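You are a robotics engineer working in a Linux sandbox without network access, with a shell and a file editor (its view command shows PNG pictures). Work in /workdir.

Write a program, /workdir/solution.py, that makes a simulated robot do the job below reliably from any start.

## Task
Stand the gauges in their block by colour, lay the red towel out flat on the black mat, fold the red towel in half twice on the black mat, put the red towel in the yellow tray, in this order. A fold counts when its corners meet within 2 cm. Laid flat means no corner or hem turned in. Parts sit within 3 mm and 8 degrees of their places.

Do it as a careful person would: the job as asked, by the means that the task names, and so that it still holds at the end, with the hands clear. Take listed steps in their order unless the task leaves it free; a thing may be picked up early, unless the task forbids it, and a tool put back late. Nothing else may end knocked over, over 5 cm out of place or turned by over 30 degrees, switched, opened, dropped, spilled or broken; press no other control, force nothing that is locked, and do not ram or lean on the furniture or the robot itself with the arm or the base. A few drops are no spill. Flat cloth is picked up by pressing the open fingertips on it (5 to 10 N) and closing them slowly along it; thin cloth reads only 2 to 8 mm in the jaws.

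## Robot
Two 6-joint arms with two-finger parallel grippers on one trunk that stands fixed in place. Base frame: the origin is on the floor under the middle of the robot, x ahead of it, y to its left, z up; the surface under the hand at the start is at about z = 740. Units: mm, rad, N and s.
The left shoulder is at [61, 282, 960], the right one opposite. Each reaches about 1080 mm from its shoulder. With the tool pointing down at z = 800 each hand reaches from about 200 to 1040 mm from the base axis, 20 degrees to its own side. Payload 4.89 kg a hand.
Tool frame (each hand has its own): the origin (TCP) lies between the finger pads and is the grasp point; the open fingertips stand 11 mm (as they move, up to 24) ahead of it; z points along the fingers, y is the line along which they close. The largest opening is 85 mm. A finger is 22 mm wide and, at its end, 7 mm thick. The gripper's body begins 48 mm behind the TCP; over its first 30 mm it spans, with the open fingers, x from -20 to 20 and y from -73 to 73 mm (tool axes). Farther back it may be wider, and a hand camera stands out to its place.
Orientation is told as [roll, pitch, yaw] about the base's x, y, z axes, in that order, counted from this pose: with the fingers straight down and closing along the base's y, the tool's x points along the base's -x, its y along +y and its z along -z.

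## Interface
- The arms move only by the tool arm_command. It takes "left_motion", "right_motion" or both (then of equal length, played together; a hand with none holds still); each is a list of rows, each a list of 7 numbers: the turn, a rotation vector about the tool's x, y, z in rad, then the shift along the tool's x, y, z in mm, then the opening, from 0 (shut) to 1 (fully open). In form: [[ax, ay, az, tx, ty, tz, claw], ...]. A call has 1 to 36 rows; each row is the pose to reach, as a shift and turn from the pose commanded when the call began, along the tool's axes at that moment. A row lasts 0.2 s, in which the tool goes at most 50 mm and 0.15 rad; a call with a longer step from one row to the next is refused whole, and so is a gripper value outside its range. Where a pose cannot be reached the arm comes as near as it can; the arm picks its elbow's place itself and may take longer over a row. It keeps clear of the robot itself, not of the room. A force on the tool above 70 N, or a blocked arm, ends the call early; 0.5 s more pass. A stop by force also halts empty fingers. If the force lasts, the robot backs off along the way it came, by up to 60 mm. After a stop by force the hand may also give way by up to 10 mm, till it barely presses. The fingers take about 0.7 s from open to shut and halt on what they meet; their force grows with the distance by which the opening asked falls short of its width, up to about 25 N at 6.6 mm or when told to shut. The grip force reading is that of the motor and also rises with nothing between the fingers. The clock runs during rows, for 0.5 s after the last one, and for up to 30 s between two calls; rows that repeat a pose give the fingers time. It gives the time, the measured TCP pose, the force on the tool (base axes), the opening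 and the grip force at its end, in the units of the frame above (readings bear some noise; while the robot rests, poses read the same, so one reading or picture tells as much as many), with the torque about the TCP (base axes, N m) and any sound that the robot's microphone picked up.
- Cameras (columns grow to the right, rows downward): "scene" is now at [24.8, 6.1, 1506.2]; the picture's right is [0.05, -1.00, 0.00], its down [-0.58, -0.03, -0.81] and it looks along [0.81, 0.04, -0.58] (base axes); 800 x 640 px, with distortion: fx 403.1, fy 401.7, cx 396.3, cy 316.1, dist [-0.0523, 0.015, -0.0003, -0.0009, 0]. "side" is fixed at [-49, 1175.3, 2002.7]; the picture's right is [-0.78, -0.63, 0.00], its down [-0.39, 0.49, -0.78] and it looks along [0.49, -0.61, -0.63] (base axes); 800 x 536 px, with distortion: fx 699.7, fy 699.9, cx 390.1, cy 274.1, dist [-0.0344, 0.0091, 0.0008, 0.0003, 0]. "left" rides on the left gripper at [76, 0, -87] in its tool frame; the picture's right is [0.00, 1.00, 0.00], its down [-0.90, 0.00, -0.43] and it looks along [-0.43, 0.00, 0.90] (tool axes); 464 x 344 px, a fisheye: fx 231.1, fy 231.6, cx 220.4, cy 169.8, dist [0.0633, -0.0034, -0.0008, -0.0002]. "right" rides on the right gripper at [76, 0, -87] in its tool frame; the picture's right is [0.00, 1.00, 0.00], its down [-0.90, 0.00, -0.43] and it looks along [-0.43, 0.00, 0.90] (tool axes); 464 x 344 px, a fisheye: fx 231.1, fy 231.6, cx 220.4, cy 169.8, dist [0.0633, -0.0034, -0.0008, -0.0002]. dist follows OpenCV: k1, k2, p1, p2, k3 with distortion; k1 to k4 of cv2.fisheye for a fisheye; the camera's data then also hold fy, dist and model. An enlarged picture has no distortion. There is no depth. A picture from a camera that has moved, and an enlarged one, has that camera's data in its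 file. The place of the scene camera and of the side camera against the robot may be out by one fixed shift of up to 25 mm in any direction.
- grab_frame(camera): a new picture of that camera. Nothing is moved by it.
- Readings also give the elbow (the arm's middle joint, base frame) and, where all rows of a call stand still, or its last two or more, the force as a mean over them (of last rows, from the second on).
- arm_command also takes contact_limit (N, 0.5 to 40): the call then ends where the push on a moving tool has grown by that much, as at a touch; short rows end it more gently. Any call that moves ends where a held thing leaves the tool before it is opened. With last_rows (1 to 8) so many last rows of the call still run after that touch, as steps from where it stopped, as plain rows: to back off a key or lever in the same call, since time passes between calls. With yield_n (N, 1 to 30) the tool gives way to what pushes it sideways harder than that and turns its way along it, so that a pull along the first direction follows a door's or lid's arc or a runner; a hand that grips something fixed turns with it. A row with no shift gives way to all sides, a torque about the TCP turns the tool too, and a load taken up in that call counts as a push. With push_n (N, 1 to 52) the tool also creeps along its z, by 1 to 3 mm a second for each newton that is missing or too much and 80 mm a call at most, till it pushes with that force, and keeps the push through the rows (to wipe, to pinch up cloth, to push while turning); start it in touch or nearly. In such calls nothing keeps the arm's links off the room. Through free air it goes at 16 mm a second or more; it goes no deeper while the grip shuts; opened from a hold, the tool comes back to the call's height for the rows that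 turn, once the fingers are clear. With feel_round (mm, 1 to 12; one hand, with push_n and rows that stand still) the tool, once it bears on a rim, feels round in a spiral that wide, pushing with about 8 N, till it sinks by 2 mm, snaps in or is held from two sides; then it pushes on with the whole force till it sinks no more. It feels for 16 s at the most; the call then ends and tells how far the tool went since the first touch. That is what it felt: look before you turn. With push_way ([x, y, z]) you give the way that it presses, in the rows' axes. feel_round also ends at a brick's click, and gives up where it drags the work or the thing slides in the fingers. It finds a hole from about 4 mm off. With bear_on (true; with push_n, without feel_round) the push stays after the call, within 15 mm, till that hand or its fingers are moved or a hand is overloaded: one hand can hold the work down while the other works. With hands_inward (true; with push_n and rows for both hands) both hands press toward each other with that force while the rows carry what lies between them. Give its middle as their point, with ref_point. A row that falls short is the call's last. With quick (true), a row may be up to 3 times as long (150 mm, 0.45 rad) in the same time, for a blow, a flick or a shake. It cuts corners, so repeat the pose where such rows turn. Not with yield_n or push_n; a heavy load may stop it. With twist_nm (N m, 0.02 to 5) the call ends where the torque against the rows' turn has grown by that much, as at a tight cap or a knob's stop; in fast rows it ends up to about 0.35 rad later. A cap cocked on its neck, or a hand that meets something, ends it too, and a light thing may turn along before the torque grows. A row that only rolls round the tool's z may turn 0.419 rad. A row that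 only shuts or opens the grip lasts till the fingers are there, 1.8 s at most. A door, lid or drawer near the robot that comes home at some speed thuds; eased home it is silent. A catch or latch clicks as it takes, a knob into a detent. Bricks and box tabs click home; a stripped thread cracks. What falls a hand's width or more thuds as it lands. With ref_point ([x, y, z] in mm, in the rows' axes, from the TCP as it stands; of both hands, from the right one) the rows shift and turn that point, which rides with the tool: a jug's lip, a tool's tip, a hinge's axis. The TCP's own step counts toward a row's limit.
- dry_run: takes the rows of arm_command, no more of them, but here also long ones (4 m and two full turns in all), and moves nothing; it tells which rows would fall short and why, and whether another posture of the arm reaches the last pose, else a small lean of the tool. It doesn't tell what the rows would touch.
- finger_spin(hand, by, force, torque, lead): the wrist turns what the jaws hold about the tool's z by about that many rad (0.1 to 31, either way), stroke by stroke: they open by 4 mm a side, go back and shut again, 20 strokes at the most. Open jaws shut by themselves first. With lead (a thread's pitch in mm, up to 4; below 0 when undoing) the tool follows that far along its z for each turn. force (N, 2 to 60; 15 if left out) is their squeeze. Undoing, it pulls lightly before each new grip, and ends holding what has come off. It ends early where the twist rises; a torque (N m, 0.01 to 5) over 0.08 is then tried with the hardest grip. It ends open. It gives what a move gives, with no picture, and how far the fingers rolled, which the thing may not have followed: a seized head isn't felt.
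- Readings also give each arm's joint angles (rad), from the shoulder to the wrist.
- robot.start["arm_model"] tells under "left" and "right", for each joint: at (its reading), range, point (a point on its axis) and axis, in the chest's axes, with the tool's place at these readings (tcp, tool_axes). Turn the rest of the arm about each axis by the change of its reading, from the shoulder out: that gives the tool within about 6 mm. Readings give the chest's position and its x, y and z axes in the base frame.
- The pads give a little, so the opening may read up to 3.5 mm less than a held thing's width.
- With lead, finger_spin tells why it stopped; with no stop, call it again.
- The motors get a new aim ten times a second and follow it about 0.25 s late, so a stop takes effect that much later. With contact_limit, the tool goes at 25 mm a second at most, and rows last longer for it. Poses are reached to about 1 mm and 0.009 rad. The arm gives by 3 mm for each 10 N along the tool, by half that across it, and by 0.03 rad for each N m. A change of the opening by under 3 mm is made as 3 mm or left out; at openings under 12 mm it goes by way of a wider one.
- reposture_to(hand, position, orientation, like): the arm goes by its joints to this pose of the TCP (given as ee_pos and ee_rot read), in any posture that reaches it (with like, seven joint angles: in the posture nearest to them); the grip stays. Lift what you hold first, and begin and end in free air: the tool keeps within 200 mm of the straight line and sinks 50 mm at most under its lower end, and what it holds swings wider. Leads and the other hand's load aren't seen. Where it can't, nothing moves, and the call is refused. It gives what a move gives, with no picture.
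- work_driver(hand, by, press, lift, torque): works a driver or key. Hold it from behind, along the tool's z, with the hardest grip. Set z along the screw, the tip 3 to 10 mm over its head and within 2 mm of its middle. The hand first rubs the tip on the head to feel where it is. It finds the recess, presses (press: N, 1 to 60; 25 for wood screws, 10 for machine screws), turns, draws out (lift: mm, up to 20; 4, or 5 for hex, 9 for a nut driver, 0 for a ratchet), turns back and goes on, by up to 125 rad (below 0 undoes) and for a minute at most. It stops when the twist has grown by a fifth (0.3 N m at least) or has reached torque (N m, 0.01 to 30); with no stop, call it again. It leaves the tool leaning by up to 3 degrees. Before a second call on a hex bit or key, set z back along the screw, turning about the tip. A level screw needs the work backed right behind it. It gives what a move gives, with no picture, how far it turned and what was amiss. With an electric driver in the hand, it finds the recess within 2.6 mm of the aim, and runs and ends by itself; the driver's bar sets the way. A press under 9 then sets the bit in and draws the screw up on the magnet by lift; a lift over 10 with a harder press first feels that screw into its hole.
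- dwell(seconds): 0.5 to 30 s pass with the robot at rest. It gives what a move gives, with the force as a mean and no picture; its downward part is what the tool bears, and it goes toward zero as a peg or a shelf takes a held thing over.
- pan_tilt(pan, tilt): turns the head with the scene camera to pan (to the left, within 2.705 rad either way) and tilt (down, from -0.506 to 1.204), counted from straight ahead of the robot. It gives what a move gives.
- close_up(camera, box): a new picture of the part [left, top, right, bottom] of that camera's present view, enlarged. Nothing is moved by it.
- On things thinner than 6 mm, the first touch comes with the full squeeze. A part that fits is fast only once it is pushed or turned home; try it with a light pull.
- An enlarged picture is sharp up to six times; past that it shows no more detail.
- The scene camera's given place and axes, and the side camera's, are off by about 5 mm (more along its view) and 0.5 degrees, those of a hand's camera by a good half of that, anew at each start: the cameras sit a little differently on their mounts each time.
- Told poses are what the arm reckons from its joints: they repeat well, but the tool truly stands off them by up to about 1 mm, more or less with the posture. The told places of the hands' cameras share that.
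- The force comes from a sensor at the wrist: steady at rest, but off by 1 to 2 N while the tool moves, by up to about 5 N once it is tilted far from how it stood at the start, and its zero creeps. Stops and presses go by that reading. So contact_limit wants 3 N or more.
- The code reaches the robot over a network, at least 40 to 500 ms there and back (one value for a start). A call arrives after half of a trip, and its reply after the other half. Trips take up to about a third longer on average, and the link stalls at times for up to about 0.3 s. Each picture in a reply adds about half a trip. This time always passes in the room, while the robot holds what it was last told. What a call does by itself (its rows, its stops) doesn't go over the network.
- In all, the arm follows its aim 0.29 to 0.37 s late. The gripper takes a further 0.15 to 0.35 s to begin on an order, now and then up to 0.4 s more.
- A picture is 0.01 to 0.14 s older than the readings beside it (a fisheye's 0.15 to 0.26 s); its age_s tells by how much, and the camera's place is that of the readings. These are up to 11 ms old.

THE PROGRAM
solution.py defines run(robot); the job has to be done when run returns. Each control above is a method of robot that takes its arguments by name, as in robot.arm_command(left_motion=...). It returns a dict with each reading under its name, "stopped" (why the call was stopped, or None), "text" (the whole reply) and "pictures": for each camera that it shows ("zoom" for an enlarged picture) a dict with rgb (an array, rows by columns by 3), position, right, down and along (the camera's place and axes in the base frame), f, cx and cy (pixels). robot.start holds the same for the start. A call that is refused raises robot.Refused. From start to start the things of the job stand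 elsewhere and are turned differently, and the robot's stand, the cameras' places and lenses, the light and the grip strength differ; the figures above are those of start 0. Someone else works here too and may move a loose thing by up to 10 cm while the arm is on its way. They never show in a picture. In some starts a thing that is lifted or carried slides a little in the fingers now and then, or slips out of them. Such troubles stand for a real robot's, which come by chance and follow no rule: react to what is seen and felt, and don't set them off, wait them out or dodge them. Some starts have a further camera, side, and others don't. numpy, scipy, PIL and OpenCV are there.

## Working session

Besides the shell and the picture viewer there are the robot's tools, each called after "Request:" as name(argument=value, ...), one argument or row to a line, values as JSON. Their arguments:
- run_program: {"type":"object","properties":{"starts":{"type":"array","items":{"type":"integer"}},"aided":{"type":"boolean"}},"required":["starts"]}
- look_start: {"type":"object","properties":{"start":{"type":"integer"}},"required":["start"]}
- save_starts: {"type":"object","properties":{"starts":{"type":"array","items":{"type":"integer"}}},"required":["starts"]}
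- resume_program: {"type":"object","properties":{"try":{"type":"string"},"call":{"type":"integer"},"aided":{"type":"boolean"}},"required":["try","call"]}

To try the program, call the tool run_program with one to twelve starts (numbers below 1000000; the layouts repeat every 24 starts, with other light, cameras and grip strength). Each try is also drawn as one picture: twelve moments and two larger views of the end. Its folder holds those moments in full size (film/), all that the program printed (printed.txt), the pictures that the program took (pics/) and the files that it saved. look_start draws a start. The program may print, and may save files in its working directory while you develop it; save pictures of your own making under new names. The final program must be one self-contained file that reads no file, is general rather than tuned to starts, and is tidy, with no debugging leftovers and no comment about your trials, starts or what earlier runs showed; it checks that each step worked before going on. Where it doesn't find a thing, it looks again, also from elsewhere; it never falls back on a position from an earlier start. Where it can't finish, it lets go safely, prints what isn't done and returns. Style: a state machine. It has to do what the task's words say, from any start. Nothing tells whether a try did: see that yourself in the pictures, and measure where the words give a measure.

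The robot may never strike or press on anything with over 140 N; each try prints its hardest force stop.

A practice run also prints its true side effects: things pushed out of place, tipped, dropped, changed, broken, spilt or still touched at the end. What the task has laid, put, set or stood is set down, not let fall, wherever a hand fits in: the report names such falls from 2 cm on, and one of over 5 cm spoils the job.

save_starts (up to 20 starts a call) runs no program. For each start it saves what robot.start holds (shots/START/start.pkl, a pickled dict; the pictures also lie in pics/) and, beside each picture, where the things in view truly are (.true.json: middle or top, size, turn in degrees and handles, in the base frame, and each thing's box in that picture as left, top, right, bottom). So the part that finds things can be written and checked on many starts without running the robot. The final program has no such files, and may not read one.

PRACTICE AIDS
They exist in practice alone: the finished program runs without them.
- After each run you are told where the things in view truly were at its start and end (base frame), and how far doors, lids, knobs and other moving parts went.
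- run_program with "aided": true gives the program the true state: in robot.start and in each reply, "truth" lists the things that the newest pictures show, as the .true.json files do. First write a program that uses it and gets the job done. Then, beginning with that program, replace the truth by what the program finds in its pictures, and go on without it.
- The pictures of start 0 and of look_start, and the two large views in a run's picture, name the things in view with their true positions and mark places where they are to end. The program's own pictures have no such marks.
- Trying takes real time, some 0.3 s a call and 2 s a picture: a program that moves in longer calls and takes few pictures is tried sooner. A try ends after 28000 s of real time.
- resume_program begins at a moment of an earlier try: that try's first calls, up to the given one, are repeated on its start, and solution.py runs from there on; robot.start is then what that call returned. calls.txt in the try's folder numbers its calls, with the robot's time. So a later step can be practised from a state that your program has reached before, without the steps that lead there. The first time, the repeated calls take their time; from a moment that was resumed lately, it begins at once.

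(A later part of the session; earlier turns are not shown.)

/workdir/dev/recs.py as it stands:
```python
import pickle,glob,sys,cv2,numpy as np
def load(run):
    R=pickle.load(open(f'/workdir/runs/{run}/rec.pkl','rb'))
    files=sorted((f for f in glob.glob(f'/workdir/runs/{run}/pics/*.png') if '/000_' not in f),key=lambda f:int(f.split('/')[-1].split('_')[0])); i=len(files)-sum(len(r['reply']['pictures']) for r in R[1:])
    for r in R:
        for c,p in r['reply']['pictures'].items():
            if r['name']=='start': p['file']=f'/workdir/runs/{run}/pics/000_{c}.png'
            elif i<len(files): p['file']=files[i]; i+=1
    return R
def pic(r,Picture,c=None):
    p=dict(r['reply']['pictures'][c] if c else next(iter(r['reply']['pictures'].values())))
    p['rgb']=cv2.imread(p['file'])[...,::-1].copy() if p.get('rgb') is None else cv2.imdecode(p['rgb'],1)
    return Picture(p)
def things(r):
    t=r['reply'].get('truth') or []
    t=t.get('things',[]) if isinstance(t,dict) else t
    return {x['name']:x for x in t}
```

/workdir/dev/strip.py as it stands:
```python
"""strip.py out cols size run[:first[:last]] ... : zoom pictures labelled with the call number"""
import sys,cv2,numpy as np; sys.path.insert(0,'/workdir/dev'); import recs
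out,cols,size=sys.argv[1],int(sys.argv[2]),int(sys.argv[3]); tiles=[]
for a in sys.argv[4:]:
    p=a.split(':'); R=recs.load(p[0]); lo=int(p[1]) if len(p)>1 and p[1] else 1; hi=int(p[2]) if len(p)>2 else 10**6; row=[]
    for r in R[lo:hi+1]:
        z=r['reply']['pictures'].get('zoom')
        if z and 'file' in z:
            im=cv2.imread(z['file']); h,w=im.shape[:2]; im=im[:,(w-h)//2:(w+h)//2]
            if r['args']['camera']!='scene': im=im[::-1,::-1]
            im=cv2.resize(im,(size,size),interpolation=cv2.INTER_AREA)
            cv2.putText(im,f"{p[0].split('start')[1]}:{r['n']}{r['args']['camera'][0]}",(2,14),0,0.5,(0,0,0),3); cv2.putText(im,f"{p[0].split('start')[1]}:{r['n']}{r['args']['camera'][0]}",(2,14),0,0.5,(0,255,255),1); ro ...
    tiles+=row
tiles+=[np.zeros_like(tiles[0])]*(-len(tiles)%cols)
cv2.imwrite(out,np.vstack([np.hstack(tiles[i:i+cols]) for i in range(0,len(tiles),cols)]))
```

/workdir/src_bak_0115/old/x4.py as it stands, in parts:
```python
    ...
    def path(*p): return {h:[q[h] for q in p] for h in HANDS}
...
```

View /workdir/dev/v.png

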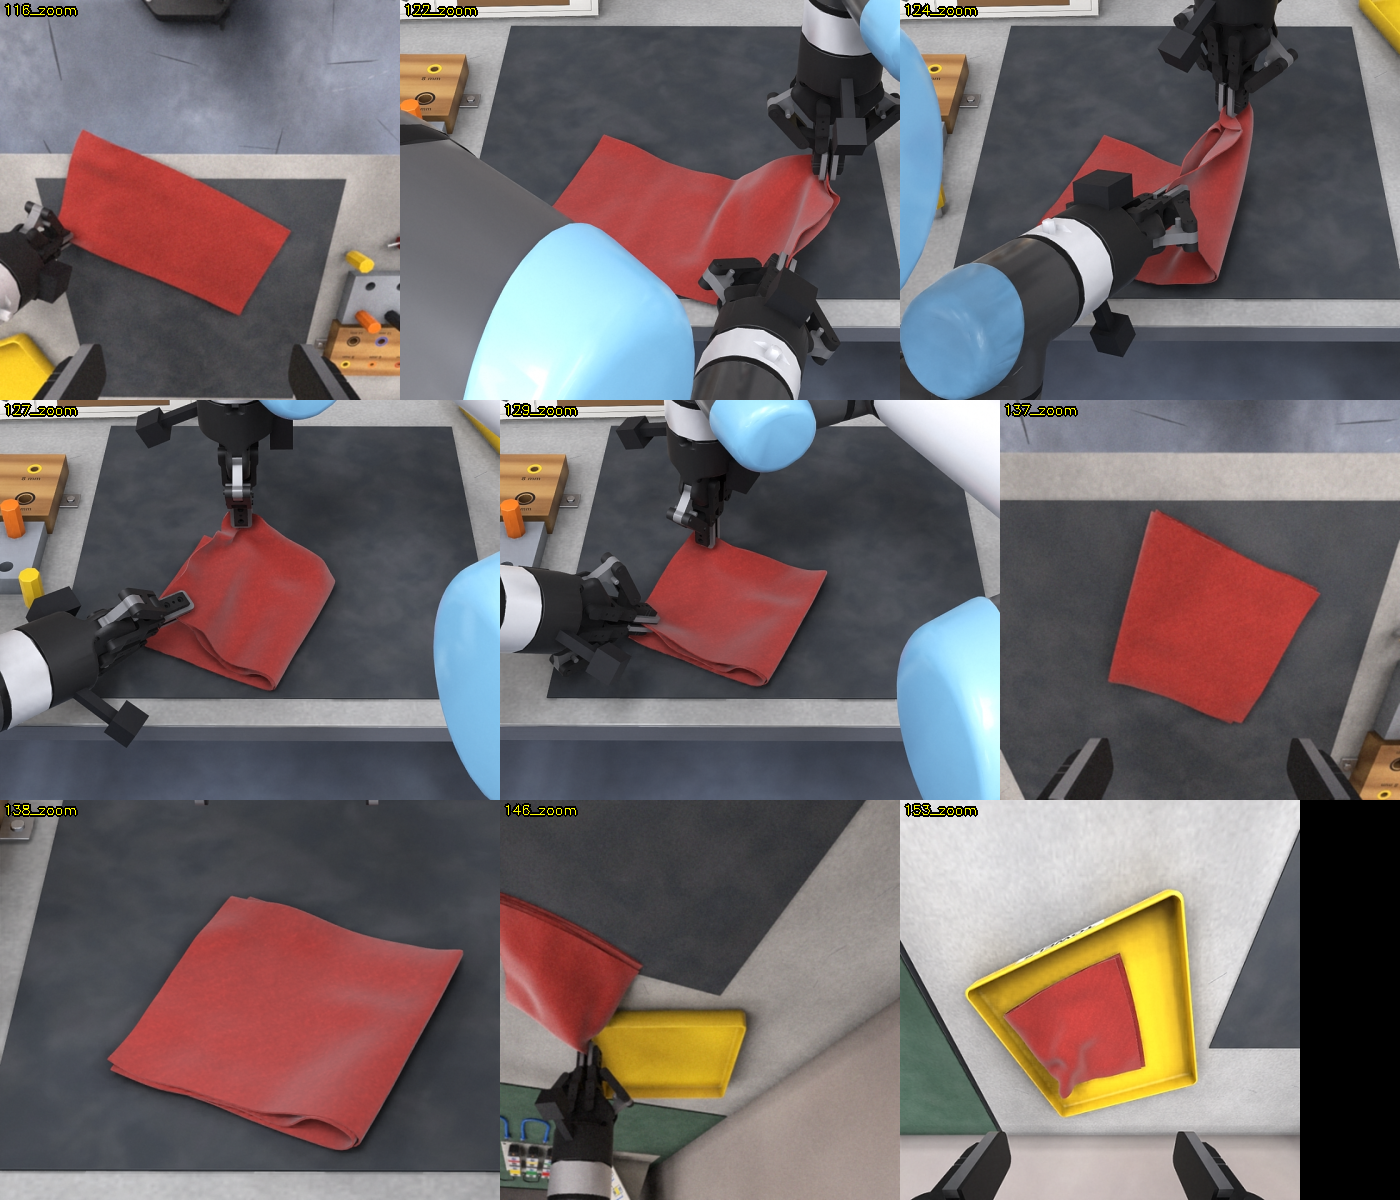

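```bash
cd /workdir; cat src/30_gauge_work.py
```

```text
# ---------------------------------------------------------------- working with the gauges

class Grasp:
    """A way to take a gauge: the tool's pose and opening, and how the gauge then sits in the tool."""

    def __init__(self, gauge, place, axes, opening, endwise=False):
        self.place, self.axes, self.opening, self.endwise = place, axes, opening, endwise
        self.colour = gauge.colour
        self.centre = axes.T @ (gauge.centre - place)
        self.axis = axes.T @ gauge.axis
        self.exit = unit(UP - axes[:, 2]) if gauge.tilt > 0.1 else UP

    def upright_at(self, tip, yaw):
        """The tool's pose that holds the gauge upright with the end of its pin at tip."""
        axes = tool(yaw, np.arctan2(-self.axis[0], -self.axis[2]))
        return tip + UP * TIP - axes @ self.centre, axes


class GaugeWork:
    """Brings the six gauges into the block with the left hand."""

    hand = "left"

    def __init__(self, rig):
        self.rig = rig
        self.block, self.stand = new_block(), None
        self.gauges = {}
        self.attempts = dict.fromkeys(COLOURS, 0)

    @property
    def plates(self):
        return [self.block] + [self.stand] * (self.stand is not None)

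    def hole(self, colour):
        return self.block.holes()[COLOURS.index(colour)]

    def seated(self, colour):
        gauge = self.gauges.get(colour)
        if gauge is None or gauge.tilt > 0.14:
            return False
        off = gauge.centre - UP * HANDLE_HALF - self.hole(colour)
        return norm(off[:2]) < 4 and abs(off[2]) < 3

    # -- looking

    def view(self, target, half, distance, yaw=0.0, slant=0.0):
        """A close picture of a box around the target; the camera slants as the arm's reach needs."""
        for slant in slant + np.arange(8) * 0.1:
            place, axes = viewpoint(target, distance, yaw, slant)
            if spare_reach(self.hand, place, axes) > 8:
                break
        self.rig.travel(self.hand, place, axes, FULL_OPEN, height=min(890.0, max(place[2], 860.0)), settle=2)
        return self.rig.zoom(self.hand, box_around(target, half))

    def overview(self, shift=0.0):
        middle = vec(self.block.top[0] - 135, self.block.top[1] + 20, TABLE + 15)
        views = []
        for side in (-1, 1):
            place, axes = viewpoint(middle + (shift, side * 85, 0), 390, 0.0, 0.12)
            self.rig.travel(self.hand, place, axes, FULL_OPEN, settle=2)
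            views.append(self.rig.zoom(self.hand, box_around(middle, np.array([190, 190, 0]))))
        return views, middle[:2] - (215, 220), middle[:2] + (215, 220)

    def find_block(self, scene):
        """Find the block from the head, then measure it and the hand camera from close by."""
        rig, block = self.rig, self.block
        if block.search([scene], (620, -100), (1000, 700), np.arange(-6, 6) * np.pi / 12) < 0.25:
            raise Retry("the gauge block is not in sight")
        views, low, high = self.overview()
        rig.balance(self.hand, views[0], low, high)
        rig.balance(self.hand, views[1], low, high)
        block.search(views[:1], block.top[:2] - 60, block.top[:2] + 60, np.arange(-18, 18) * np.pi / 36)
        rim = np.array([way(a) for a in np.arange(12) * np.pi / 6])

        def ring_match(yaw):
            block.yaw = yaw
            return sum(views[0].read(views[0].likeness(c), hole + rim * (radius - 1.5)).mean()
                       for c, hole, radius in zip(COLOURS, block.holes(), block.radii))
        block.yaw = max((block.yaw, wrap(block.yaw + np.pi)), key=ring_match)
        close = [self.view(block.top, np.array([48, 72, 0]), 220, yaw, slant)
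                 for yaw, slant in ((1.2, 0.3), (0, 0.75), (0, 0.2), (-1.2, 0.3))]
        rig.seat[self.hand], spread = calibrate(views + close, block)
        log('block', block.top, block.yaw * 1000, 'seat', rig.seat[self.hand] * [1, 1, 1, 57, 57, 57], spread)

    def survey(self):
        """Find the stand and the gauges that are not seated; what is missing is looked for from other places."""
        self.gauges = {c: gauge for c, gauge in self.gauges.items() if self.seated(c)}
        for shift in (0.0, 70.0, -90.0):
            views, low, high = self.overview(shift)
            self.find_stand(views, low + 60, high - 60)
            wide = 90 * (shift != 0)
            for colour in COLOURS:
                if colour not in self.gauges:
                    gauge = find_gauge(colour, views, low - wide, high + wide, self.plates)
                    if gauge:
                        self.gauges[colour] = gauge
                    log('survey', colour, *describe(self.rig, gauge))
            if len(self.gauges) == len(COLOURS):
                break

    def check_block(self):
        """Look at the block from two sides; tells whether every gauge is seen to stand in its hole."""
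        views = [self.view(self.block.top + UP * 20, np.array([42, 66, 20]), 250, yaw, 0.35) for yaw in (-0.8, 0.8)]
        for colour in COLOURS:
            if self.seated(colour) and self.gauges[colour].score > 0:
                continue
            self.gauges[colour] = Gauge(colour, self.hole(colour) + UP * HANDLE_HALF, UP).sharpen(views)
            log('check', colour, *describe(self.rig, self.gauges[colour]))
            if self.gauges[colour].score < 0.35 or not self.seated(colour):
                del self.gauges[colour]
        return len(self.gauges) == len(COLOURS)

    def find_stand(self, views, low, high):
        stand = new_stand()
        fit = stand.search(views, low, high, np.arange(-18, 18) * np.pi / 36)
        self.stand = stand if fit > 0.35 else None
        seen = refine_stand(views, stand) if self.stand else None
        log('stand', fit, stand.top, stand.yaw, seen, truth(None, 'drip stand'))

    def locate(self, colour, views, near):
        gauge = find_gauge(colour, views, near[:2] - 40, near[:2] + 40, self.plates)
        log('locate', colour, *describe(self.rig, gauge))
        if gauge is None:
            raise Retry(f"the {colour} gauge is no longer where it was")
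        self.gauges[colour] = gauge
        return gauge

    # -- planning

    def clearance(self, points, ignore=None):
        """How far points stay from the things on the table, and from the card behind the block."""
        low = points[points[:, 2] < TABLE + 110]
        things = self.plates + [g for c, g in self.gauges.items() if c != ignore]
        gaps = [thing.distance(low).min() for thing in things] if len(low) else []
        return min(gaps + [self.block.top[0] + 125 - points[:, 0].max(), 30.0])

    def room(self, place, axes, opening, exit_way, ignore, load=None):
        """The clearance of the hand at a pose and on its way out; below zero if it cannot be there."""
        away = place + exit_way * 60
        spare = min(spare_reach(self.hand, p, axes) for p in (place, away, vec(away[:2], 890)))
        if spare < 8:
            return spare - 58
        points = hand_points(opening) @ axes.T + place
        if min(points[:, 2].min() - 0.5, arm_posture(self.hand, place, axes)[2][:, 2].min() - 75) < TABLE:
            return -40.0
        if load is not None:
            points = np.vstack([points, load])
        return self.clearance(np.vstack([points + exit_way * d for d in (0, 8, 18, 35)]), ignore)

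    def upright_grasps(self, gauge):
        flat = heading(gauge.axes[:, 0])
        for yaw in wrap(flat + np.arange(8) * np.pi / 4):
            for lean in (0.17, 0.0):
                axes = tool(yaw, lean)
                place = gauge.centre - UP * 1.5 - axes[:, 2] * tip_ahead(20)
                place -= way(yaw) * (-10 * np.tan(lean))
                for opening in (40.0, 30.0):
                    yield Grasp(gauge, place, axes, opening), 1.2 * abs(yaw) + 3 * (lean == 0) + (opening < 40)

    def tilted_grasps(self, gauge):
        """Grasps across the handle from which a turn of the hand brings the gauge upright."""
        for side in (1, -1):
            yaw = wrap(heading(gauge.axis * side))
            for final in np.radians((10, 25, 38, 50, 60, 68)):
                for final in (final, -final):
                    lean = final - side * gauge.tilt
                    if abs(lean) > 0.95 or final * side < -0.2:
                        continue
                    axes = tool(yaw, lean)
                    for along, opening in ((4, 36.0), (9, 36.0), (4, 28.0), (9, 28.0)):
                        place = self.reach_down(gauge.centre + gauge.axis * along, gauge, axes)
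                        yield Grasp(gauge, place, axes, opening), (
                            4 * abs(abs(final) - min(0.87, gauge.tilt / 2)) + (opening < 36) + (along > 4))

    def reach_down(self, spot, gauge, axes, width=20.0):
        """The tool's place that has the pads at this spot, as deep as the ground lets the fingertips go."""
        under = [p.top[2] for p in self.plates if p.distance(vec(gauge.centre[:2], TABLE)) < 0]
        place = spot - axes[:, 2] * (tip_ahead(width) - 11)
        lowest = place[2] + axes[2, 2] * tip_ahead(width) - 11 * abs(axes[2, 0])
        return place + UP * max(0.0, (under[0] if under else TABLE) + 2.6 - lowest)

    def shifting_grasps(self, gauge):
        """Grasps from straight above, across or end to end, that serve to lay a gauge down elsewhere."""
        for quarter in range(4):
            axes = tool(wrap(heading(gauge.axis) + quarter * np.pi / 2))
            if quarter % 2 == 0:
                for along, opening in ((0, 36.0), (0, 27.0), (10, 27.0), (-10, 27.0)):
                    place = self.reach_down(gauge.centre + gauge.axis * along, gauge, axes)
                    yield Grasp(gauge, place, axes, opening), abs(along) / 10 + (opening < 36)
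            elif abs(gauge.axis[2]) < 0.2:
                for aside in (0, 3, -3, 6, -6):
                    for opening in (74.0, 68.0):
                        spot = gauge.centre - gauge.axis * PIN_LENGTH / 2 + axes[:, 0] * aside
                        place = self.reach_down(spot, gauge, axes, 58.0)
                        yield Grasp(gauge, place, axes, opening, True), 2 + abs(aside) / 4 + (opening < 74) / 2

    def best_grasp(self, gauge, candidates, usable=lambda grasp: True):
        """The grasp with the most room for the least cost, and its room."""
        rated = []
        for grasp, cost in candidates:
            room = self.room(grasp.place, grasp.axes, grasp.opening, grasp.exit, gauge.colour)
            rated.append((min(room, 7.0) * 1.5 - cost, room, grasp))
        rated.sort(key=lambda r: -r[0])
        return next(((grasp, room) for _, room, grasp in rated[:12] if usable(grasp)), (None, -50.0))

    def best_yaw(self, grasp, hole):
        """The hand's yaw for standing the held gauge in a hole, and the room that it leaves."""
        handle = hole + UP * (HANDLE_HALF + 1) + Gauge.CORNERS * [1, 1, 0.99]
        best = (-np.inf, 0.0, -50.0)
        for yaw in sorted(np.arange(-7, 8) * np.pi / 8, key=abs):
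            if 7.0 - abs(yaw) <= best[0]:
                break
            place, axes = grasp.upright_at(hole - UP * PIN_LENGTH, yaw)
            room = self.room(place, axes, 32.0, UP, grasp.colour, handle + UP * 7)
            best = max(best, (min(room, 7.0) - abs(yaw), yaw, room))
        return best[1:]

    def best_rest(self, grasp):
        """An open hole of the drip stand and a yaw for standing the held gauge there, with the room."""
        options = []
        for i, hole in enumerate(self.stand.holes() if self.stand else []):
            others = [g.distance(hole + UP * 20) for c, g in self.gauges.items() if c != grasp.colour]
            if min(others, default=99) > 20:
                yaw, room = self.best_yaw(grasp, hole)
                options.append((min(room, 7.0) - abs(yaw) - hole[0] / 100, i, yaw, room))
        return max(options)[1:] if options else (None, 0.0, -50.0)

    def plan(self, gauge):
        """What to do with a gauge next: (kind of move, grasp, room)."""
        if gauge.tilt < 0.1:
            hole = self.hole(gauge.colour)
            grasp, room = self.best_grasp(gauge, self.upright_grasps(gauge),
                                          lambda g: self.best_yaw(g, hole)[1] > 1.5)
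            return "seat", grasp, room
        grasp, room = self.best_grasp(gauge, self.tilted_grasps(gauge), lambda g: self.best_rest(g)[2] > 3)
        if room > 2:
            return "raise", grasp, room
        other, other_room = self.best_grasp(gauge, self.shifting_grasps(gauge))
        return ("shift", other, other_room - 3) if other_room > room else ("raise", grasp, room - 3)

    def choose(self):
        """The gauge to handle next: leaning ones, then standing ones, then lying ones, given room."""
        def rank(gauge):
            kind = 0 if 0.1 < gauge.tilt < 1.2 else 1 if gauge.tilt <= 0.1 else 2
            return self.attempts[gauge.colour] // 4, kind, -self.hole(gauge.colour)[0]
        waiting = sorted((g for c, g in self.gauges.items() if not self.seated(c) and self.attempts[c] < 10),
                         key=rank)
        rooms = []
        for gauge in waiting:
            kind, grasp, room = self.plan(gauge)
            log('choose', gauge.colour, kind, room)
            if room > 2:
                return gauge
            rooms.append(room if grasp else -np.inf)
        return waiting[int(np.argmax(rooms))] if rooms and max(rooms) > -12 else None

    # -- handling

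    def holds(self):
        return self.rig.width(self.hand) > 13

    def carry(self, place, axes):
        self.rig.travel(self.hand, place, axes, settle=2)
        if not self.holds():
            raise Retry("the gauge has slipped from the fingers")
        if norm(self.rig.measured(self.hand)[0] - place) > 4:
            self.rig.travel(self.hand, place, axes, settle=2)

    def pick(self, gauge):
        """Measure the gauge from close by and take it; returns the kind of move and the grasp."""
        rig, hand, colour = self.rig, self.hand, gauge.colour
        self.attempts[colour] += 1
        half = np.array([42, 42, 25])
        kind, grasp, _ = self.plan(gauge)
        yaw = np.clip(split(grasp.axes)[0], -1.6, 1.6) if grasp else 0.0
        views = [self.view(gauge.centre, half, 225, yaw, 0.0)]
        if kind != "seat":
            side = wrap(heading(gauge.axis) + np.pi / 2, np.pi)
            views.append(self.view(gauge.centre, half, 260, side, 0.6))
            gauge = self.locate(colour, views, gauge.centre)
            kind, grasp, _ = self.plan(gauge)
        if grasp is None:
            raise Retry(f"there is no room to take the {colour} gauge")
        rig.travel(hand, grasp.place + grasp.exit * 55, grasp.axes, grasp.opening, settle=3)
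        views.append(rig.zoom(hand, box_around(gauge.centre, half * 0.8)))
        before, gauge = gauge, self.locate(colour, views, gauge.centre)
        if norm(gauge.centre - before.centre) > 8 or gauge.match(views[-1]) < 0.25:
            raise Retry(f"the {colour} gauge has moved")
        place = grasp.place + (gauge.centre - before.centre) * [1, 1, kind != "seat" and gauge.tilt < 1.2]
        if kind == "seat":
            place[2] += gauge.centre[2] - before.centre[2]
        axes = grasp.axes
        log('pick', colour, kind, place, np.degrees(split(axes)[0]), np.degrees(norm(split(axes)[1])), grasp.opening)
        rig.trim(hand, place + grasp.exit * (32 if kind == "seat" else 25), axes)
        if rig.go(hand, place, step=5, contact_limit=5)["stopped"]:
            short = (rig.measured(hand)[0] - place) @ grasp.exit
            log('stopped short', short, rig.force(hand))
            rig.go(hand, rig.aim[hand][0] + grasp.exit * (1.5 if short < 4 else 45), step=15)
            if short >= 4:
                raise Retry(f"the fingers met something on their way to the {colour} gauge")
        rig.move({hand: [(None, None, w) for w in np.linspace(grasp.opening, 54 if grasp.endwise else 15, 6)[1:]]
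                  + [(None, None, 0.0)]}, settle=3)
        held = Grasp(gauge, *rig.measured(hand), grasp.opening, grasp.endwise)
        width = rig.width(hand)
        log('gripped', width, rig.now['left_grasp_force'], rig.force(hand), held.centre, held.axis)
        if not (54 < width < 63 if grasp.endwise else 15 < width < 23):
            self.release(grasp.opening, grasp.exit)
            raise Retry(f"the fingers did not close on the {colour} gauge")
        held.centre[1] *= grasp.endwise
        del self.gauges[colour]
        rig.go(hand, rig.aim[hand][0] + grasp.exit * 32, step=12)
        return kind, held

    def release(self, opening, exit_way=UP):
        rig, hand = self.rig, self.hand
        rig.squeeze(hand, opening, 4)
        rig.go(hand, rig.aim[hand][0] + exit_way * 45, step=15)

    def insert(self, held, hole, yaw, slack):
        """Lower the pin into a hole until the handle bears; feel for the hole if the pin meets the rim."""
        rig, hand = self.rig, self.hand
        rim, axes = held.upright_at(hole, yaw)
        down = (axes.T @ -UP).tolist()

        def depth():
            return rim[2] - rig.measured(hand)[0][2]

        rig.trim(hand, rim + UP * 4, axes)
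        stopped = rig.go(hand, rim - UP * 6, step=1.5, contact_limit=4)["stopped"]
        log('enter', depth(), rig.force(hand), stopped and stopped[:40])
        if stopped and depth() < 5 and self.holds():
            reply = rig.move({hand: [HOLD] * 3}, push_n=8, feel_round=4 + slack, push_way=down)
            rig.aim[hand] = rig.measured(hand)
            log('felt', depth(), rig.measured(hand)[0] - rim, rig.force(hand), reply['text'][-300:].replace('\n', '|'))
        for limit in (6, 12):
            if 3 < depth() < PIN_LENGTH - 1.5 and self.holds():
                rig.go(hand, vec(rig.aim[hand][0][:2], rim[2] - PIN_LENGTH - 4), step=3, contact_limit=limit)
                log('down', depth(), rig.force(hand))
        return depth()

    def seat(self, held):
        rig, hand, colour = self.rig, self.hand, held.colour
        hole = self.hole(colour)
        yaw, _ = self.best_yaw(held, hole)
        self.carry(*held.upright_at(hole + UP * 16, yaw))
        view = rig.zoom(hand, box_around(hole + UP * 22, np.array([28, 28, 30])))
        i = COLOURS.index(colour)
        ring = find_circle(view, view.likeness(colour), hole, self.block.radii[i])
        log('ring', None if ring is None else ring - hole, 'truth', *describe(rig, None, colour))
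        if ring is not None:
            hole = ring
        depth = self.insert(held, hole, yaw, 0)
        self.finish(held, hole, depth)

    def finish(self, held, hole, depth):
        """Let go of a gauge that is in its hole; lay down one that is not."""
        if not self.holds():
            raise Retry("the gauge has slipped from the fingers")
        if depth < 9:
            self.rig.go(self.hand, self.rig.aim[self.hand][0] + UP * 25, step=10)
            self.shift(held)
            raise Retry(f"the {held.colour} gauge did not go into its hole")
        self.release(32.0)
        self.gauges[held.colour] = Gauge(held.colour, hole + UP * HANDLE_HALF, UP)
        log('placed', *describe(self.rig, self.gauges[held.colour]))

    def raise_up(self, held):
        i, yaw, _ = self.best_rest(held)
        if i is None:
            return self.seat(held)
        hole = self.stand.holes()[i]
        self.carry(*held.upright_at(hole + UP * 16, yaw))
        self.finish(held, hole, self.insert(held, hole, yaw, 2))

    def shift(self, held):
        """Lay or stand the held gauge on a free part of the table, as it sits in the fingers."""
        rig, hand = self.rig, self.hand
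        spots = level_grid(self.block.top[:2] - (265, 90), self.block.top[:2] + (-225, 130), 15, TABLE + 10)
        ring = np.array([way(a) * r for a in np.arange(8) * np.pi / 4 for r in (20, 45)])
        spot = max(spots.reshape(-1, 3), key=lambda s: self.clearance(s + ring) - norm(s - spots.mean((0, 1))) / 50)
        if held.endwise:
            axes = tool()
        elif abs(held.axis[2]) > 0.8:
            axes = held.upright_at(spot, 0.0)[1]
        else:
            axes = tool(np.pi / 2, np.arctan2(held.axis[2] * np.sign(held.axis[0]), abs(held.axis[0])))
        axis = axes @ held.axis
        centre = vec(spot[:2], TABLE + max(HANDLE_FLAT, TIP * abs(axis[2])))
        place = centre - axes @ held.centre
        self.carry(place + UP * 14, axes)
        rig.go(hand, place - UP * 8, step=2.5, contact_limit=3.5)
        rig.go(hand, rig.aim[hand][0] + UP * 0.8)
        self.release(76.0 if held.endwise else 36.0)
        self.gauges[held.colour] = Gauge(held.colour, centre, axis)

    def handle(self, gauge):
        kind, held = self.pick(gauge)
        {"seat": self.seat, "raise": self.raise_up, "shift": self.shift}[kind](held)
```

```bash
cd /workdir; cat src/20_gauge_vision.py; grep -v "^\[.*STATE" runs/043_start69/log.txt | cut -c1-220 | sed -n 1,200p | grep -n -i "black\|RETRY\|plan" | head -40
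```

```text
# ---------------------------------------------------------------- seeing the gauge set

PIN_RADIUS = {"red": 2.5, "orange": 3.0, "yellow": 4.0, "green": 5.0, "blue": 6.0, "black": 7.0}
COLOURS = tuple(PIN_RADIUS)
PIN_LENGTH = 20.0
HANDLE_HALF = 20.0
HANDLE_RADIUS = 10.5
HANDLE_FLAT = 9.7
TIP = HANDLE_HALF + PIN_LENGTH
HOLE_GRID = np.array([[x, y, 0.0] for x in (27, -27) for y in (50, 0, -50)])
RING_WIDTH = 4.5
STAND_HOLE = 8.0
UNTILTED = (0.03, 0.03, 1e6, 1e8, 1e8, 8)


class Plate:
    """The gauge block or the drip stand: a box with six holes in its top."""

    def __init__(self, name, half, height, radii):
        self.name, self.half, self.radii = name, np.array(half, float), np.array(radii, float)
        self.top, self.yaw = vec(0, 0, TABLE + height), 0.0

    def holes(self):
        return self.top + HOLE_GRID @ turn(UP, self.yaw).T

    def distance(self, points):
        """Distance of points from the box, below zero inside it."""
        local = (points - self.top) @ turn(UP, self.yaw)
        over = np.concatenate([abs(local[..., :2]) - self.half, local[..., 2:]], -1)
        return norm(np.maximum(over, 0)) + np.minimum(over.max(-1), 0)

    def search(self, views, low, high, yaws):
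        """Slide the outline over the pictures; returns how well the best place fits."""
        step, span = 1.5, 69
        grid = level_grid(np.array(low) - span * step, np.array(high) + span * step, step, self.top[2])
        seen = sum(v.shows(grid) for v in views)
        fit = sum(v.read(v.likeness(self.name), grid) for v in views) / np.maximum(seen, 1)
        fit = np.where(seen > 0, fit - 0.5, 0).astype(np.float32)
        patch = level_grid([-span * step] * 2, [(span + 0.5) * step] * 2, step, 0)
        best = -np.inf
        for yaw in yaws:
            local = patch @ turn(UP, yaw)
            edge = (abs(local[..., :2]) - self.half).max(-1)
            hole = (norm(local[..., None, :] - HOLE_GRID) - self.radii).min(-1)
            shape = np.where(hole < 0, -3.0, np.where(edge < 0, 1.0, -1.0 * (edge < 8))).astype(np.float32)
            scores = cv2.matchTemplate(fit, shape, cv2.TM_CCORR) / (0.5 * abs(shape).sum())
            i, j = np.unravel_index(scores.argmax(), scores.shape)
            if scores[i, j] > best:
                best, self.top, self.yaw = scores[i, j], grid[i + span, j + span].copy(), yaw
        return best


def new_block():
    return Plate("wood", (56, 82), 28, [PIN_RADIUS[c] + RING_WIDTH for c in COLOURS])


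def new_stand():
    return Plate("stand", (45, 78), 24, [STAND_HOLE] * 6)


def find_circle(view, image, centre, radius, reach=3.5):
    """The middle of a level disc that is bright in the image, or None if it is hidden."""
    spokes = np.array([way(a) for a in np.arange(40) * np.pi / 20])
    centre, wanted = centre.copy(), radius
    for span in (reach, 2.0, 1.2):
        offsets, strength = find_edges(view, image, centre + spokes * radius, spokes, span)
        slopes = np.c_[spokes[:, :2], np.ones(40)]
        change, trust = solve_robustly(slopes, offsets, strength, span / 4, [0.01, 0.01, 0.5])
        centre[:2] += change[:2]
        radius += change[2]
    whole = np.mean((trust > 0.5 * strength) & (strength > 0.12)) > 0.8
    return centre if whole and abs(radius - wanted) < 1.2 else None


def find_rings(view, block):
    """The pixels of the block's coloured rings, by their number."""
    rings = {}
    for i, (colour, hole) in enumerate(zip(COLOURS, block.holes())):
        centre = find_circle(view, view.likeness(colour), hole, block.radii[i])
        if centre is not None:
            rings[i] = view.pixel(centre)
    return rings


def calibrate(views, block):
    """Fit the block's pose and the hand camera's true seat to the rings seen from several sides."""
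    sightings = []
    for view in views:
        rough = new_block()
        rough.search([view], block.top[:2] - 15, block.top[:2] + 15, [block.yaw])
        sightings.append(find_rings(view, rough))
    if sum(len(rings) >= 4 for rings in sightings) < 3:
        raise Retry("the rings on the gauge block are not in clear view")
    height = block.top[2]

    def misses(x):
        block.top, block.yaw = x[:3].copy(), x[3]
        parts = [x[4:7] / 40, x[7:] * 12, [(x[2] - height) / 1.5]]
        for view, rings in zip(views, sightings):
            view.mount(x[4:])
            for i, pixel in rings.items():
                parts.append(np.cross(block.holes()[i] - view.place, view.ray(pixel)))
        return np.hstack(parts)

    for _ in range(2):
        fit = optimize.least_squares(misses, vec(block.top, block.yaw, np.zeros(6)), loss="soft_l1",
                                     f_scale=0.4, x_scale=[1, 1, 1, 0.01, 1, 1, 1, 0.01, 0.01, 0.01])
        spread = np.sqrt(np.mean(misses(fit.x)[7:] ** 2))
        sightings = [find_rings(view, block) for view in views]
    if spread > 1.0:
        raise Retry("the views of the gauge block do not agree")
    return fit.x[4:], spread


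def refine_stand(views, stand):
    """Fit the drip stand to its open holes; returns their numbers."""
    for reach in (4.5, 2.5):
        found = [(i, find_circle(v, v.likeness("black"), hole, STAND_HOLE, reach))
                 for v in views for i, hole in enumerate(stand.holes())]
        found = [(i, centre) for i, centre in found if centre is not None]
        if not found:
            return set()
        arms = (stand.holes() - stand.top)[[i for i, _ in found]]
        misses = np.array([centre for _, centre in found]) - stand.top - arms
        slopes = np.array([row for a in arms for row in ([1, 0, -a[1]], [0, 1, a[0]])])
        change, _ = solve_robustly(slopes, misses[:, :2].ravel(), np.ones(len(slopes)), 1.0, [0.01, 0.01, 50])
        stand.top[:2] += change[:2]
        stand.yaw += change[2]
    return {i for i, _ in found}


class Gauge:
    """A pin gauge: the middle of its eight-sided handle, and axes whose z runs from pin to handle."""

    CORNERS = np.array([way((k + 0.5) * np.pi / 4) * HANDLE_RADIUS + UP * z
                        for z in (-HANDLE_HALF, HANDLE_HALF) for k in range(8)])

    def __init__(self, colour, centre, axis, roll=0.0):
        self.colour, self.centre, self.score = colour, np.array(centre, float), 0.0
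        self.axes = turn(UP, heading(axis)) @ turn([0, 1, 0], np.arccos(axis[2])) @ turn(UP, roll)

    @property
    def axis(self):
        return self.axes[:, 2]

    @property
    def tilt(self):
        return float(np.arccos(np.clip(self.axis[2], -1, 1)))

    def distance(self, points):
        """Distance of points from the handle and the pin."""
        local = (points - self.centre) @ self.axes
        out, along = norm(local[..., :2]), local[..., 2]
        parts = [np.stack([out - radius, abs(along - middle) - half], -1) for radius, middle, half in (
            (HANDLE_RADIUS, 0, HANDLE_HALF), (PIN_RADIUS[self.colour], -TIP + PIN_LENGTH / 2, PIN_LENGTH / 2))]
        return np.min([norm(np.maximum(p, 0)) + np.minimum(p.max(-1), 0) for p in parts], axis=0)

    def outline(self, view):
        """Points on the handle's outline as the camera sees it, and their outward normals."""
        corners = self.centre + self.CORNERS @ self.axes.T
        hull = corners[cv2.convexHull(view.pixel(corners).astype(np.float32), returnPoints=False)[:, 0]]
        ends = np.roll(hull, -1, axis=0)
        normals = unit(np.cross(hull - view.place, ends - hull))
        normals *= np.sign(np.sum(normals * (hull - self.centre), axis=1, keepdims=True))
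        sight = unit(self.centre - view.place)
        counts = np.maximum(1, norm(np.cross(ends - hull, sight)) / 2.2).astype(int)
        side = np.repeat(np.arange(len(hull)), counts)
        share = np.hstack([(np.arange(n) + 0.5) / n for n in counts])[:, None]
        return hull[side] * (1 - share) + ends[side] * share, normals[side]

    def fit(self, views, reaches, damping=(0.03, 0.03, 0.03, 8, 8, 8)):
        """Draw the outline onto the edges of its colour, and score the result."""
        for reach in reaches:
            slopes, misses, weights = [], [], []
            for view in views:
                points, normals = self.outline(view)
                offsets, strength = find_edges(view, view.likeness(self.colour), points, normals, reach)
                slopes.append(np.c_[normals, np.cross(points - self.centre, normals)])
                misses.append(offsets)
                weights.append(np.minimum(strength, 0.4))
            change, _ = solve_robustly(np.vstack(slopes), np.hstack(misses), np.hstack(weights),
                                       reach / 2.5, damping)
            self.centre = self.centre + change[:3]
            self.axes = Rotation.from_rotvec(change[3:]).as_matrix() @ self.axes
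        self.score = float(np.mean([self.match(view) for view in views]))
        return self

    def match(self, view):
        """From 0 to 1: how much of the outline is an edge with the right colour inside."""
        image = view.likeness(self.colour)
        points, normals = self.outline(view)
        inner = view.read(image, points - normals * 1.3)
        outer = view.read(image, points + normals * 1.3, 1.0)
        core = view.read(image, self.centre + (points - self.centre) * np.array([0.2, 0.6])[:, None, None])
        return np.mean(ramp(inner - outer, 0.03, 0.3)) * np.mean(ramp(core, 0.2, 0.5))

    def pin_evidence(self, views, end):
        """How clearly a steel pin shows at one end (+1 or -1) of the handle."""
        radius, total = PIN_RADIUS[self.colour], 0.0
        for view in views:
            across = unit(np.cross(self.axis, self.centre - view.place))
            along = self.centre + np.outer(np.linspace(TIP - 14, TIP - 3, 12), self.axis * end)
            grid = along[:, None] + np.outer(np.linspace(-radius - 1.5, radius + 1.5, 25), across)
            shade = np.median(view.read(np.log(view.rgb.min(2) + 8.0).astype(np.float32), grid, 4.0), axis=0)
            total += abs(np.diff(shade)).sum() - abs(shade[0] - shade[-1])
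        return total

    def settle(self, views, plates):
        """Decide which end bears the pin."""
        if abs(self.axis[2]) > 0.35:
            flip = self.axis[2] < 0
            if self.centre[2] < TABLE + HANDLE_HALF + 5 and abs(self.axis[2]) > 0.9:
                flip = not flip
        else:
            room = [min(p.distance(self.centre + self.axis * end * (TIP - 2)) for p in plates) for end in (1, -1)]
            if min(room) < -1 < max(room):
                flip = room[0] > room[1]
            else:
                flip = self.pin_evidence(views, 1) > self.pin_evidence(views, -1)
        if flip:
            self.axes = self.axes * [1, -1, -1]
        return self

    def sharpen(self, views):
        """The best fit from several rolls of the handle about its axis."""
        tries = [Gauge(self.colour, self.centre, self.axis, roll).fit(views, (3, 2, 1.5, 1.5))
                 for roll in np.arange(4) * np.pi / 16]
        return max(tries, key=lambda g: g.score)

    def supported(self, plates):
        """Whether the gauge touches the table or a plate, without reaching into one."""
        points = self.centre + np.vstack([self.CORNERS, self.CORNERS * [1, 1, 0]]) @ self.axes.T
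        gaps = [points[:, 2] - TABLE] + [plate.distance(points) for plate in plates]
        return -4 < np.min(gaps) and min(np.min(gaps), self.centre[2] - self.axis[2] * TIP - TABLE - 4) < 5

    def rest(self, views, plates):
        """A gauge that stands or lies has a known tilt and height: fit only what is left."""
        under = [p.top[2] for p in plates if p.distance(vec(self.centre[:2], TABLE)) < 0]
        floor = under[0] if under else TABLE
        if self.tilt < 0.25:
            axis, height = UP, floor + (HANDLE_HALF if under else TIP)
            rolls = np.arange(4) * np.pi / 16
        elif abs(self.tilt - np.pi / 2) < 0.3:
            axis, height = way(heading(self.axis)), floor + HANDLE_FLAT + 0.3
            rolls = [0.0]
        else:
            return self
        if abs(self.centre[2] - height) > 8:
            return self
        tries = [Gauge(self.colour, vec(self.centre[:2], height), axis, roll)
                 .fit(views, (4, 3, 2, 1.5, 1.5), UNTILTED) for roll in rolls]
        return max(tries, key=lambda g: g.score)


def find_gauge(colour, views, low, high, plates):
    """Search a part of the table for one gauge; returns the best fit, or None."""
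    step = 3.0
    levels = np.stack([level_grid(low, high, step, TABLE + z) for z in (10, 22, 34, 44, 56, 68)])
    shown = np.array([view.shows(levels) for view in views])
    layers = np.array([view.read(view.likeness(colour), levels) for view in views])
    solid = np.where(shown, layers, 1).min(0) * (shown.sum(0) >= 2)
    for plate in plates:
        solid[plate.distance(levels) < 4] = 0
    lumps = ndimage.gaussian_filter(solid, (0.6, 2, 2), mode="nearest")
    if colour == "black":
        lumps -= 0.9 * ndimage.grey_opening(lumps, size=(1, 17, 17))
    axes = [UP] + [way(a) for a in np.arange(6) * np.pi / 6]
    axes += [unit(way(a) + UP) for a in np.arange(8) * np.pi / 4]
    fits, first = [], lumps.max()
    for _ in range(6):
        peak = np.unravel_index(lumps.argmax(), lumps.shape)
        if lumps[peak] < max(0.12, 0.35 * first) or any(g.score > 0.8 for g in fits):
            break
        seed = levels[peak]
        lumps[norm(levels - seed) < 25] = 0
        near = [view for view in views if view.shows(seed, 5)]
        tries = [Gauge(colour, seed, axis).fit(near, (10, 8, 6, 4, 3)) for axis in axes]
        best = max(tries, key=lambda g: g.score).sharpen(near).settle(near, plates).rest(near, plates)
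        lying = [Gauge(colour, vec(seed[:2], TABLE + HANDLE_FLAT + 0.3), axis).fit(near, (10, 8, 6, 4), UNTILTED)
                 for axis in axes[1:7]]
        lying = max(lying, key=lambda g: g.score).settle(near, plates).rest(near, plates)
        fits += [gauge for gauge in (best, lying) if gauge.supported(plates)]
    best = max(fits, key=lambda g: g.score - 0.15 * (0.1 < g.tilt < 1.5), default=None)
    return best if best and best.score > 0.35 else None
2:[21 t=None w=48] mat [856.,-42.,742.] [848.,-22.,742.] {'name': 'black mat', 'top': [850.0, -20.0, 742.0], 'size': [440.0, 440.0], 'yaw': -90.0} edge 599.00
10:[27 t=None w=72] survey black [834.28,393.92,750.  ] tilt 90.00 head 75.62 score 0.46 | true [-1.2 ,-0.77,-1.  ] 90
59:[127 t=249.8 w=350] choose black raise 3.73
60:[131 t=None w=362] locate black [836.15,393.19,750.  ] tilt 90.00 head 78.49 score 0.55 | true [ 1.15,-1.61,-1.  ] 90
61:[133 t=None w=370] locate black [837.89,392.94,750.  ] tilt 90.00 head 87.09 score 0.50 | true [ 4.39,-2.05,-1.  ] 90
62:[133 t=None w=370] pick black raise [840.77,407.04,766.16] 78.49 52.00 28.00
64:[137 t=273.2 w=375] RETRY the fingers met something on their way to the black gauge 
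66:[142 t=None w=385] survey black [834.65,393.69,750.  ] tilt 90.00 head 76.70 score 0.48 | true [-0.65,-1.05,-1.  ] 90
67:[142 t=None w=385] choose black raise 3.71
68:[146 t=None w=396] locate black [835.98,393.46,750.  ] tilt 90.00 head 78.06 score 0.50 | true [ 0.92,-1.32,-1.  ] 90
69:[148 t=None w=404] locate black [835.68,393.4 ,750.  ] tilt 90.00 head 79.12 score 0.54 | true [ 0.79,-1.42,-1.  ] 90
70:[148 t=None w=404] pick black raise [838.66,407.48,766.16] 78.06 52.00 28.00
72:[152 t=306.3 w=410] RETRY the fingers met something on their way to the black gauge 
74:[157 t=None w=421] survey black [834.51,393.91,750.  ] tilt 90.00 head 76.28 score 0.49 | true [-0.87,-0.8 ,-1.  ] 90
75:[157 t=None w=421] choose black raise 3.79
76:[161 t=None w=434] locate black [835.68,393.72,750.  ] tilt 90.00 head 77.92 score 0.55 | true [ 0.58,-1.06,-1.  ] 90
77:[163 t=None w=442] locate black [835.48,393.64,750.  ] tilt 90.00 head 78.80 score 0.53 | true [ 0.53,-1.17,-1.  ] 90
78:[163 t=None w=442] pick black raise [838.49,407.72,766.16] 77.92 52.00 28.00
80:[167 t=339.3 w=450] RETRY the fingers met something on their way to the black gauge 
82:[172 t=None w=462] survey black [834.97,393.94,750.  ] tilt 90.00 head 76.04 score 0.51 | true [-0.44,-0.76,-1.  ] 90
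83:[172 t=None w=462] choose black raise 3.33
84:[176 t=None w=475] locate black [819.22,393.79,766.29] tilt 90.03 head 101.06 score 0.41 | true [-11.86, -1.02, 15.29] 90
85:[178 t=None w=482] locate black [836.03,393.44,750.  ] tilt 90.00 head 78.07 score 0.46 | true [ 0.97,-1.34,-1.  ] 90
86:[178 t=None w=482] RETRY the black gauge has moved 
88:[183 t=None w=493] survey black [834.84,393.56,750.  ] tilt 90.00 head 76.36 score 0.47 | true [-0.52,-1.16,-1.  ] 90
89:[183 t=None w=493] choose black raise 3.35
90:[187 t=None w=507] locate black [835.72,393.34,750.  ] tilt 90.00 head 78.10 score 0.46 | true [ 0.66,-1.44,-1.  ] 90
91:[189 t=None w=516] locate black [835.38,393.37,750.  ] tilt 90.00 head 79.28 score 0.49 | true [ 0.52,-1.46,-1.  ] 90
92:[189 t=None w=516] pick black raise [838.35,407.46,766.16] 78.10 52.00 28.00
94:[193 t=396.3 w=525] RETRY the fingers met something on their way to the black gauge 
96:[198 t=None w=539] survey black [834.68,393.48,750.  ] tilt 90.00 head 76.83 score 0.47 | true [-0.59,-1.26,-1.  ] 90
97:[198 t=None w=539] choose black raise 3.62
98:[202 t=None w=552] locate black [836.14,393.47,750.  ] tilt 90.00 head 78.30 score 0.46 | true [ 1.12,-1.33,-1.  ] 90
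99:[204 t=None w=561] locate black [835.65,393.44,750.  ] tilt 90.00 head 79.60 score 0.49 | true [ 0.84,-1.39,-1.  ] 90
100:[204 t=None w=561] pick black raise [838.57,407.54,766.16] 78.30 52.00 28.00
102:[208 t=429.6 w=569] RETRY the fingers met something on their way to the black gauge 
104:[213 t=None w=581] survey black [834.88,393.75,750.  ] tilt 90.00 head 76.74 score 0.49 | true [-0.41,-0.98,-1.  ] 90
105:[213 t=None w=581] choose black raise 3.58
106:[217 t=None w=593] locate black [836.07,393.59,750.  ] tilt 90.00 head 78.16 score 0.52 | true [ 1.02,-1.19,-1.  ] 90
107:[219 t=None w=603] locate black [835.63,393.63,750.  ] tilt 90.00 head 79.61 score 0.53 | true [ 0.83,-1.21,-1.  ] 90
```

```bash
cd /workdir; sed -n 1,12p runs/043_start69/log.txt | cut -c1-260;  grep "stopped short\|stand " runs/043_start69/log.txt | cut -c1-230 | head; cat dev/z.sh; ls runs/043_start69/pics | grep zoom | sed -n 1,60p | tr '\n' ' '; python3 - <<'E'
import sys; sys.path[:0]=['/workdir','/workdir/dev']
import recs
R=recs.load('043_start69')
for n in (130,131,133,146,148):
    print(n,R[n]['name'],{k:v.get('file') for k,v in R[n]['reply']['pictures'].items()})
for n in (133,134,135,136): print(n,R[n]['name'],R[n]['reply'].get('left_ee_pos'),R[n]['reply'].get('left_wrist_force'),R[n]['reply'].get('left_moment'),R[n]['reply'].get('stopped'))
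T=recs.things(R[131]); 
for k in T: print(k,{a:b for a,b in T[k].items() if a not in('box','name')})
E
```

```text
[0 t=0.0 w=0] STATE find_places
[15 t=None w=32] block [920.31,318.87,768.01] 0.65 seat [-1.88, 0.48, 5.55,-0.05, 0.06,-0.09] 0.09
[21 t=None w=48] mat [856.,-42.,742.] [848.,-22.,742.] {'name': 'black mat', 'top': [850.0, -20.0, 742.0], 'size': [440.0, 440.0], 'yaw': -90.0} edge 599.00
[23 t=None w=53] tray [1018.49,-421.85] [253.5 ,285.79] -11.12 True [1015.0, -412.0, 744.0]
[23 t=None w=53] STATE survey_gauges
[27 t=None w=65] stand 0.8289625 [774.96,328.05,764.  ] 0.19 {1, 3, 4, 5} None
[27 t=None w=65] survey red [678.51,345.94,750.  ] tilt 90.00 head -174.68 score 1.00 | true [-0.54,-0.13,-1.  ] 90
[27 t=None w=66] survey orange [821.75,215.28,780.  ] tilt 0.00 head -170.98 score 1.00 | true [-0.25,-0.72,-0.  ] 0
[27 t=None w=67] survey yellow [761.35,219.58,780.  ] tilt 0.00 head -32.95 score 1.00 | true [-0.65,-0.42,-0.  ] 0
[27 t=None w=68] survey green [792.27,382.21,784.  ] tilt 0.00 head -158.51 score 1.00 | true [ 0.27,-0.79,-0.  ] 0
[27 t=None w=69] survey blue [654.38,300.23,780.  ] tilt 0.00 head -2.78 score 0.94 | true [ 0.38,-0.77,-0.  ] 0
[27 t=None w=72] survey black [834.28,393.92,750.  ] tilt 90.00 head 75.62 score 0.46 | true [-1.2 ,-0.77,-1.  ] 90
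[27 t=None w=65] stand 0.8289625 [774.96,328.05,764.  ] 0.19 {1, 3, 4, 5} None
[136 t=271.9 w=374] stopped short 19.84 [-1.3, 1.9, 0.7]
[142 t=None w=384] stand 0.8867126 [775.02,328.05,764.  ] 0.19 {0, 1, 2, 3, 4, 5} None
[151 t=305.0 w=409] stopped short 18.01 [-4.3, 2.2, 0.5]
[157 t=None w=420] stand 0.88739383 [774.98,328.03,764.  ] 0.19 {0, 1, 2, 3, 4, 5} None
[166 t=337.9 w=448] stopped short 15.20 [-4.2, 2. , 0.3]
[172 t=None w=460] stand 0.8971059 [775.46,328.06,764.  ] 0.19 {0, 1, 2, 3, 4, 5} None
[183 t=None w=491] stand 0.89154065 [775.21,327.91,764.  ] 0.19 {0, 1, 2, 3, 4, 5} None
[192 t=395.0 w=523] stopped short 12.66 [-3.7, 1.3,-0.6]
[198 t=None w=537] stand 0.89342827 [775.05,327.79,764.  ] 0.19 {0, 1, 2, 3, 4, 5} None
#!/bin/bash
cd /workdir; sed -e 's/array//g' -e 's/np.float64(\([-0-9]*\)[.0-9]*)/\1/g' -e 's/  */ /g' -e 's/ t=[0-9.None]* w=[0-9]*//' runs/$1/log.txt | grep -v outline | cut -c1-200 | tail -n +${2:-1}; python3 dev/strip.py dev/v.png ${3:-4} ${4:-340} $1; date
005_zoom.json 005_zoom.png 008_zoom.json 008_zoom.png 010_zoom.json 010_zoom.png 013_zoom.json 013_zoom.png 015_zoom.json 015_zoom.png 018_zoom.json 018_zoom.png 022_zoom.json 022_zoom.png 025_zoom.json 025_zoom.png 029_zoom.json 029_zoom.png 032_zoom.json 032_zoom.png 035_zoom.json 035_zoom.png 037_zoom.json 037_zoom.png 046_zoom.json 046_zoom.png 057_zoom.json 057_zoom.png 059_zoom.json 059_zoom.png 067_zoom.json 067_zoom.png 075_zoom.json 075_zoom.png 078_zoom.json 078_zoom.png 087_zoom.json 087_zoom.png 096_zoom.json 096_zoom.png 098_zoom.json 098_zoom.png 107_zoom.json 107_zoom.png 116_zoom.json 116_zoom.png 119_zoom.json 119_zoom.png 121_zoom.json 121_zoom.png 138_zoom.json 138_zoom.png 140_zoom.json 140_zoom.png 147_zoom.json 147_zoom.png 156_zoom.json 156_zoom.png 158_zoom.json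 158_zoom.png 130 arm_command {}
131 close_up {'zoom': '/workdir/runs/043_start69/pics/158_zoom.png'}
133 close_up {'zoom': '/workdir/runs/043_start69/pics/160_zoom.png'}
146 close_up {'zoom': '/workdir/runs/043_start69/pics/175_zoom.png'}
148 close_up {'zoom': '/workdir/runs/043_start69/pics/177_zoom.png'}
133 close_up None None None None
134 arm_command [843.2, 417.4, 788.9] [-1.5, 2.0, 0.7] [-0.14, -0.09, 0.33] None
135 arm_command [843.1, 418.2, 787.9] [-1.8, 1.8, 0.6] [-0.13, -0.12, 0.36] None
136 arm_command [842.9, 415.9, 783.8] [-1.3, 1.9, 0.7] [-0.16, -0.08, 0.32] stopped in row 3 (left hand): the force on the tool changed by as much as was asked; the commanded pose now lies on the row's line, as far along as the tool got
red pin gauge {'centre': [947.0, 369.0, 779.0], 'size': [21.0, 21.0, 60.0], 'yaw': -160.0, 'tilt': 0, 'foot_top_z': [749.0, 809.0]}
orange pin gauge {'centre': [948.0, 319.0, 779.0], 'size': [21.0, 21.0, 60.0], 'yaw': 71.0, 'tilt': 0, 'foot_top_z': [749.0, 809.0]}
yellow pin gauge {'centre': [947.0, 270.0, 779.0], 'size': [21.0, 21.0, 60.0], 'yaw': -37.0, 'tilt': 0, 'foot_top_z': [749.0, 809.0]}
green pin gauge {'centre': [893.0, 369.0, 779.0], 'size': [21.0, 21.0, 60.0], 'yaw': -67.0, 'tilt': 0, 'foot_top_z': [749.0, 809.0]}
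blue pin gauge {'centre': [893.0, 319.0, 779.0], 'size': [21.0, 21.0, 60.0], 'yaw': 17.0, 'tilt': 0, 'foot_top_z': [749.0, 809.0]}
black pin gauge {'centre': [833.0, 385.0, 751.0], 'size': [21.0, 21.0, 60.0], 'yaw': 168.0, 'tilt': 90, 'foot_top_z': [736.0, 765.0]}
red towel {'centre': [718.0, -393.0, 759.0], 'corners': [[734.0, -501.0, 741.0], [778.0, -484.0, 741.0], [715.0, -279.0, 747.0], [638.0, -382.0, 776.0]], 'top_z': 822.0, 'own_corners': [[713.0, -412.0, 741.0], [721.0, -473.0, 747.0], [734.0, -501.0, 741.0], [696.0, -283.0, 741.0]], 'lies_open': 0.21}
black mat {'top': [850.0, -20.0, 742.0], 'size': [440.0, 440.0], 'yaw': -90.0}
towel tray {'top': [1015.0, -412.0, 744.0], 'size': [234.0, 234.0], 'yaw': -101.0}
grey drip stand {'centre': [775.0, 328.0, 752.0], 'size': [156.0, 90.0, 24.0], 'yaw': -79.0, 'tilt': 0, 'foot_top_z': [740.0, 764.0]}
leaflet {'centre': [1177.0, 320.0, 873.0], 'size': [420.0, 193.0, 265.0], 'yaw': -93.0, 'tilt': 0, 'foot_top_z': [740.0, 1005.0]}
```

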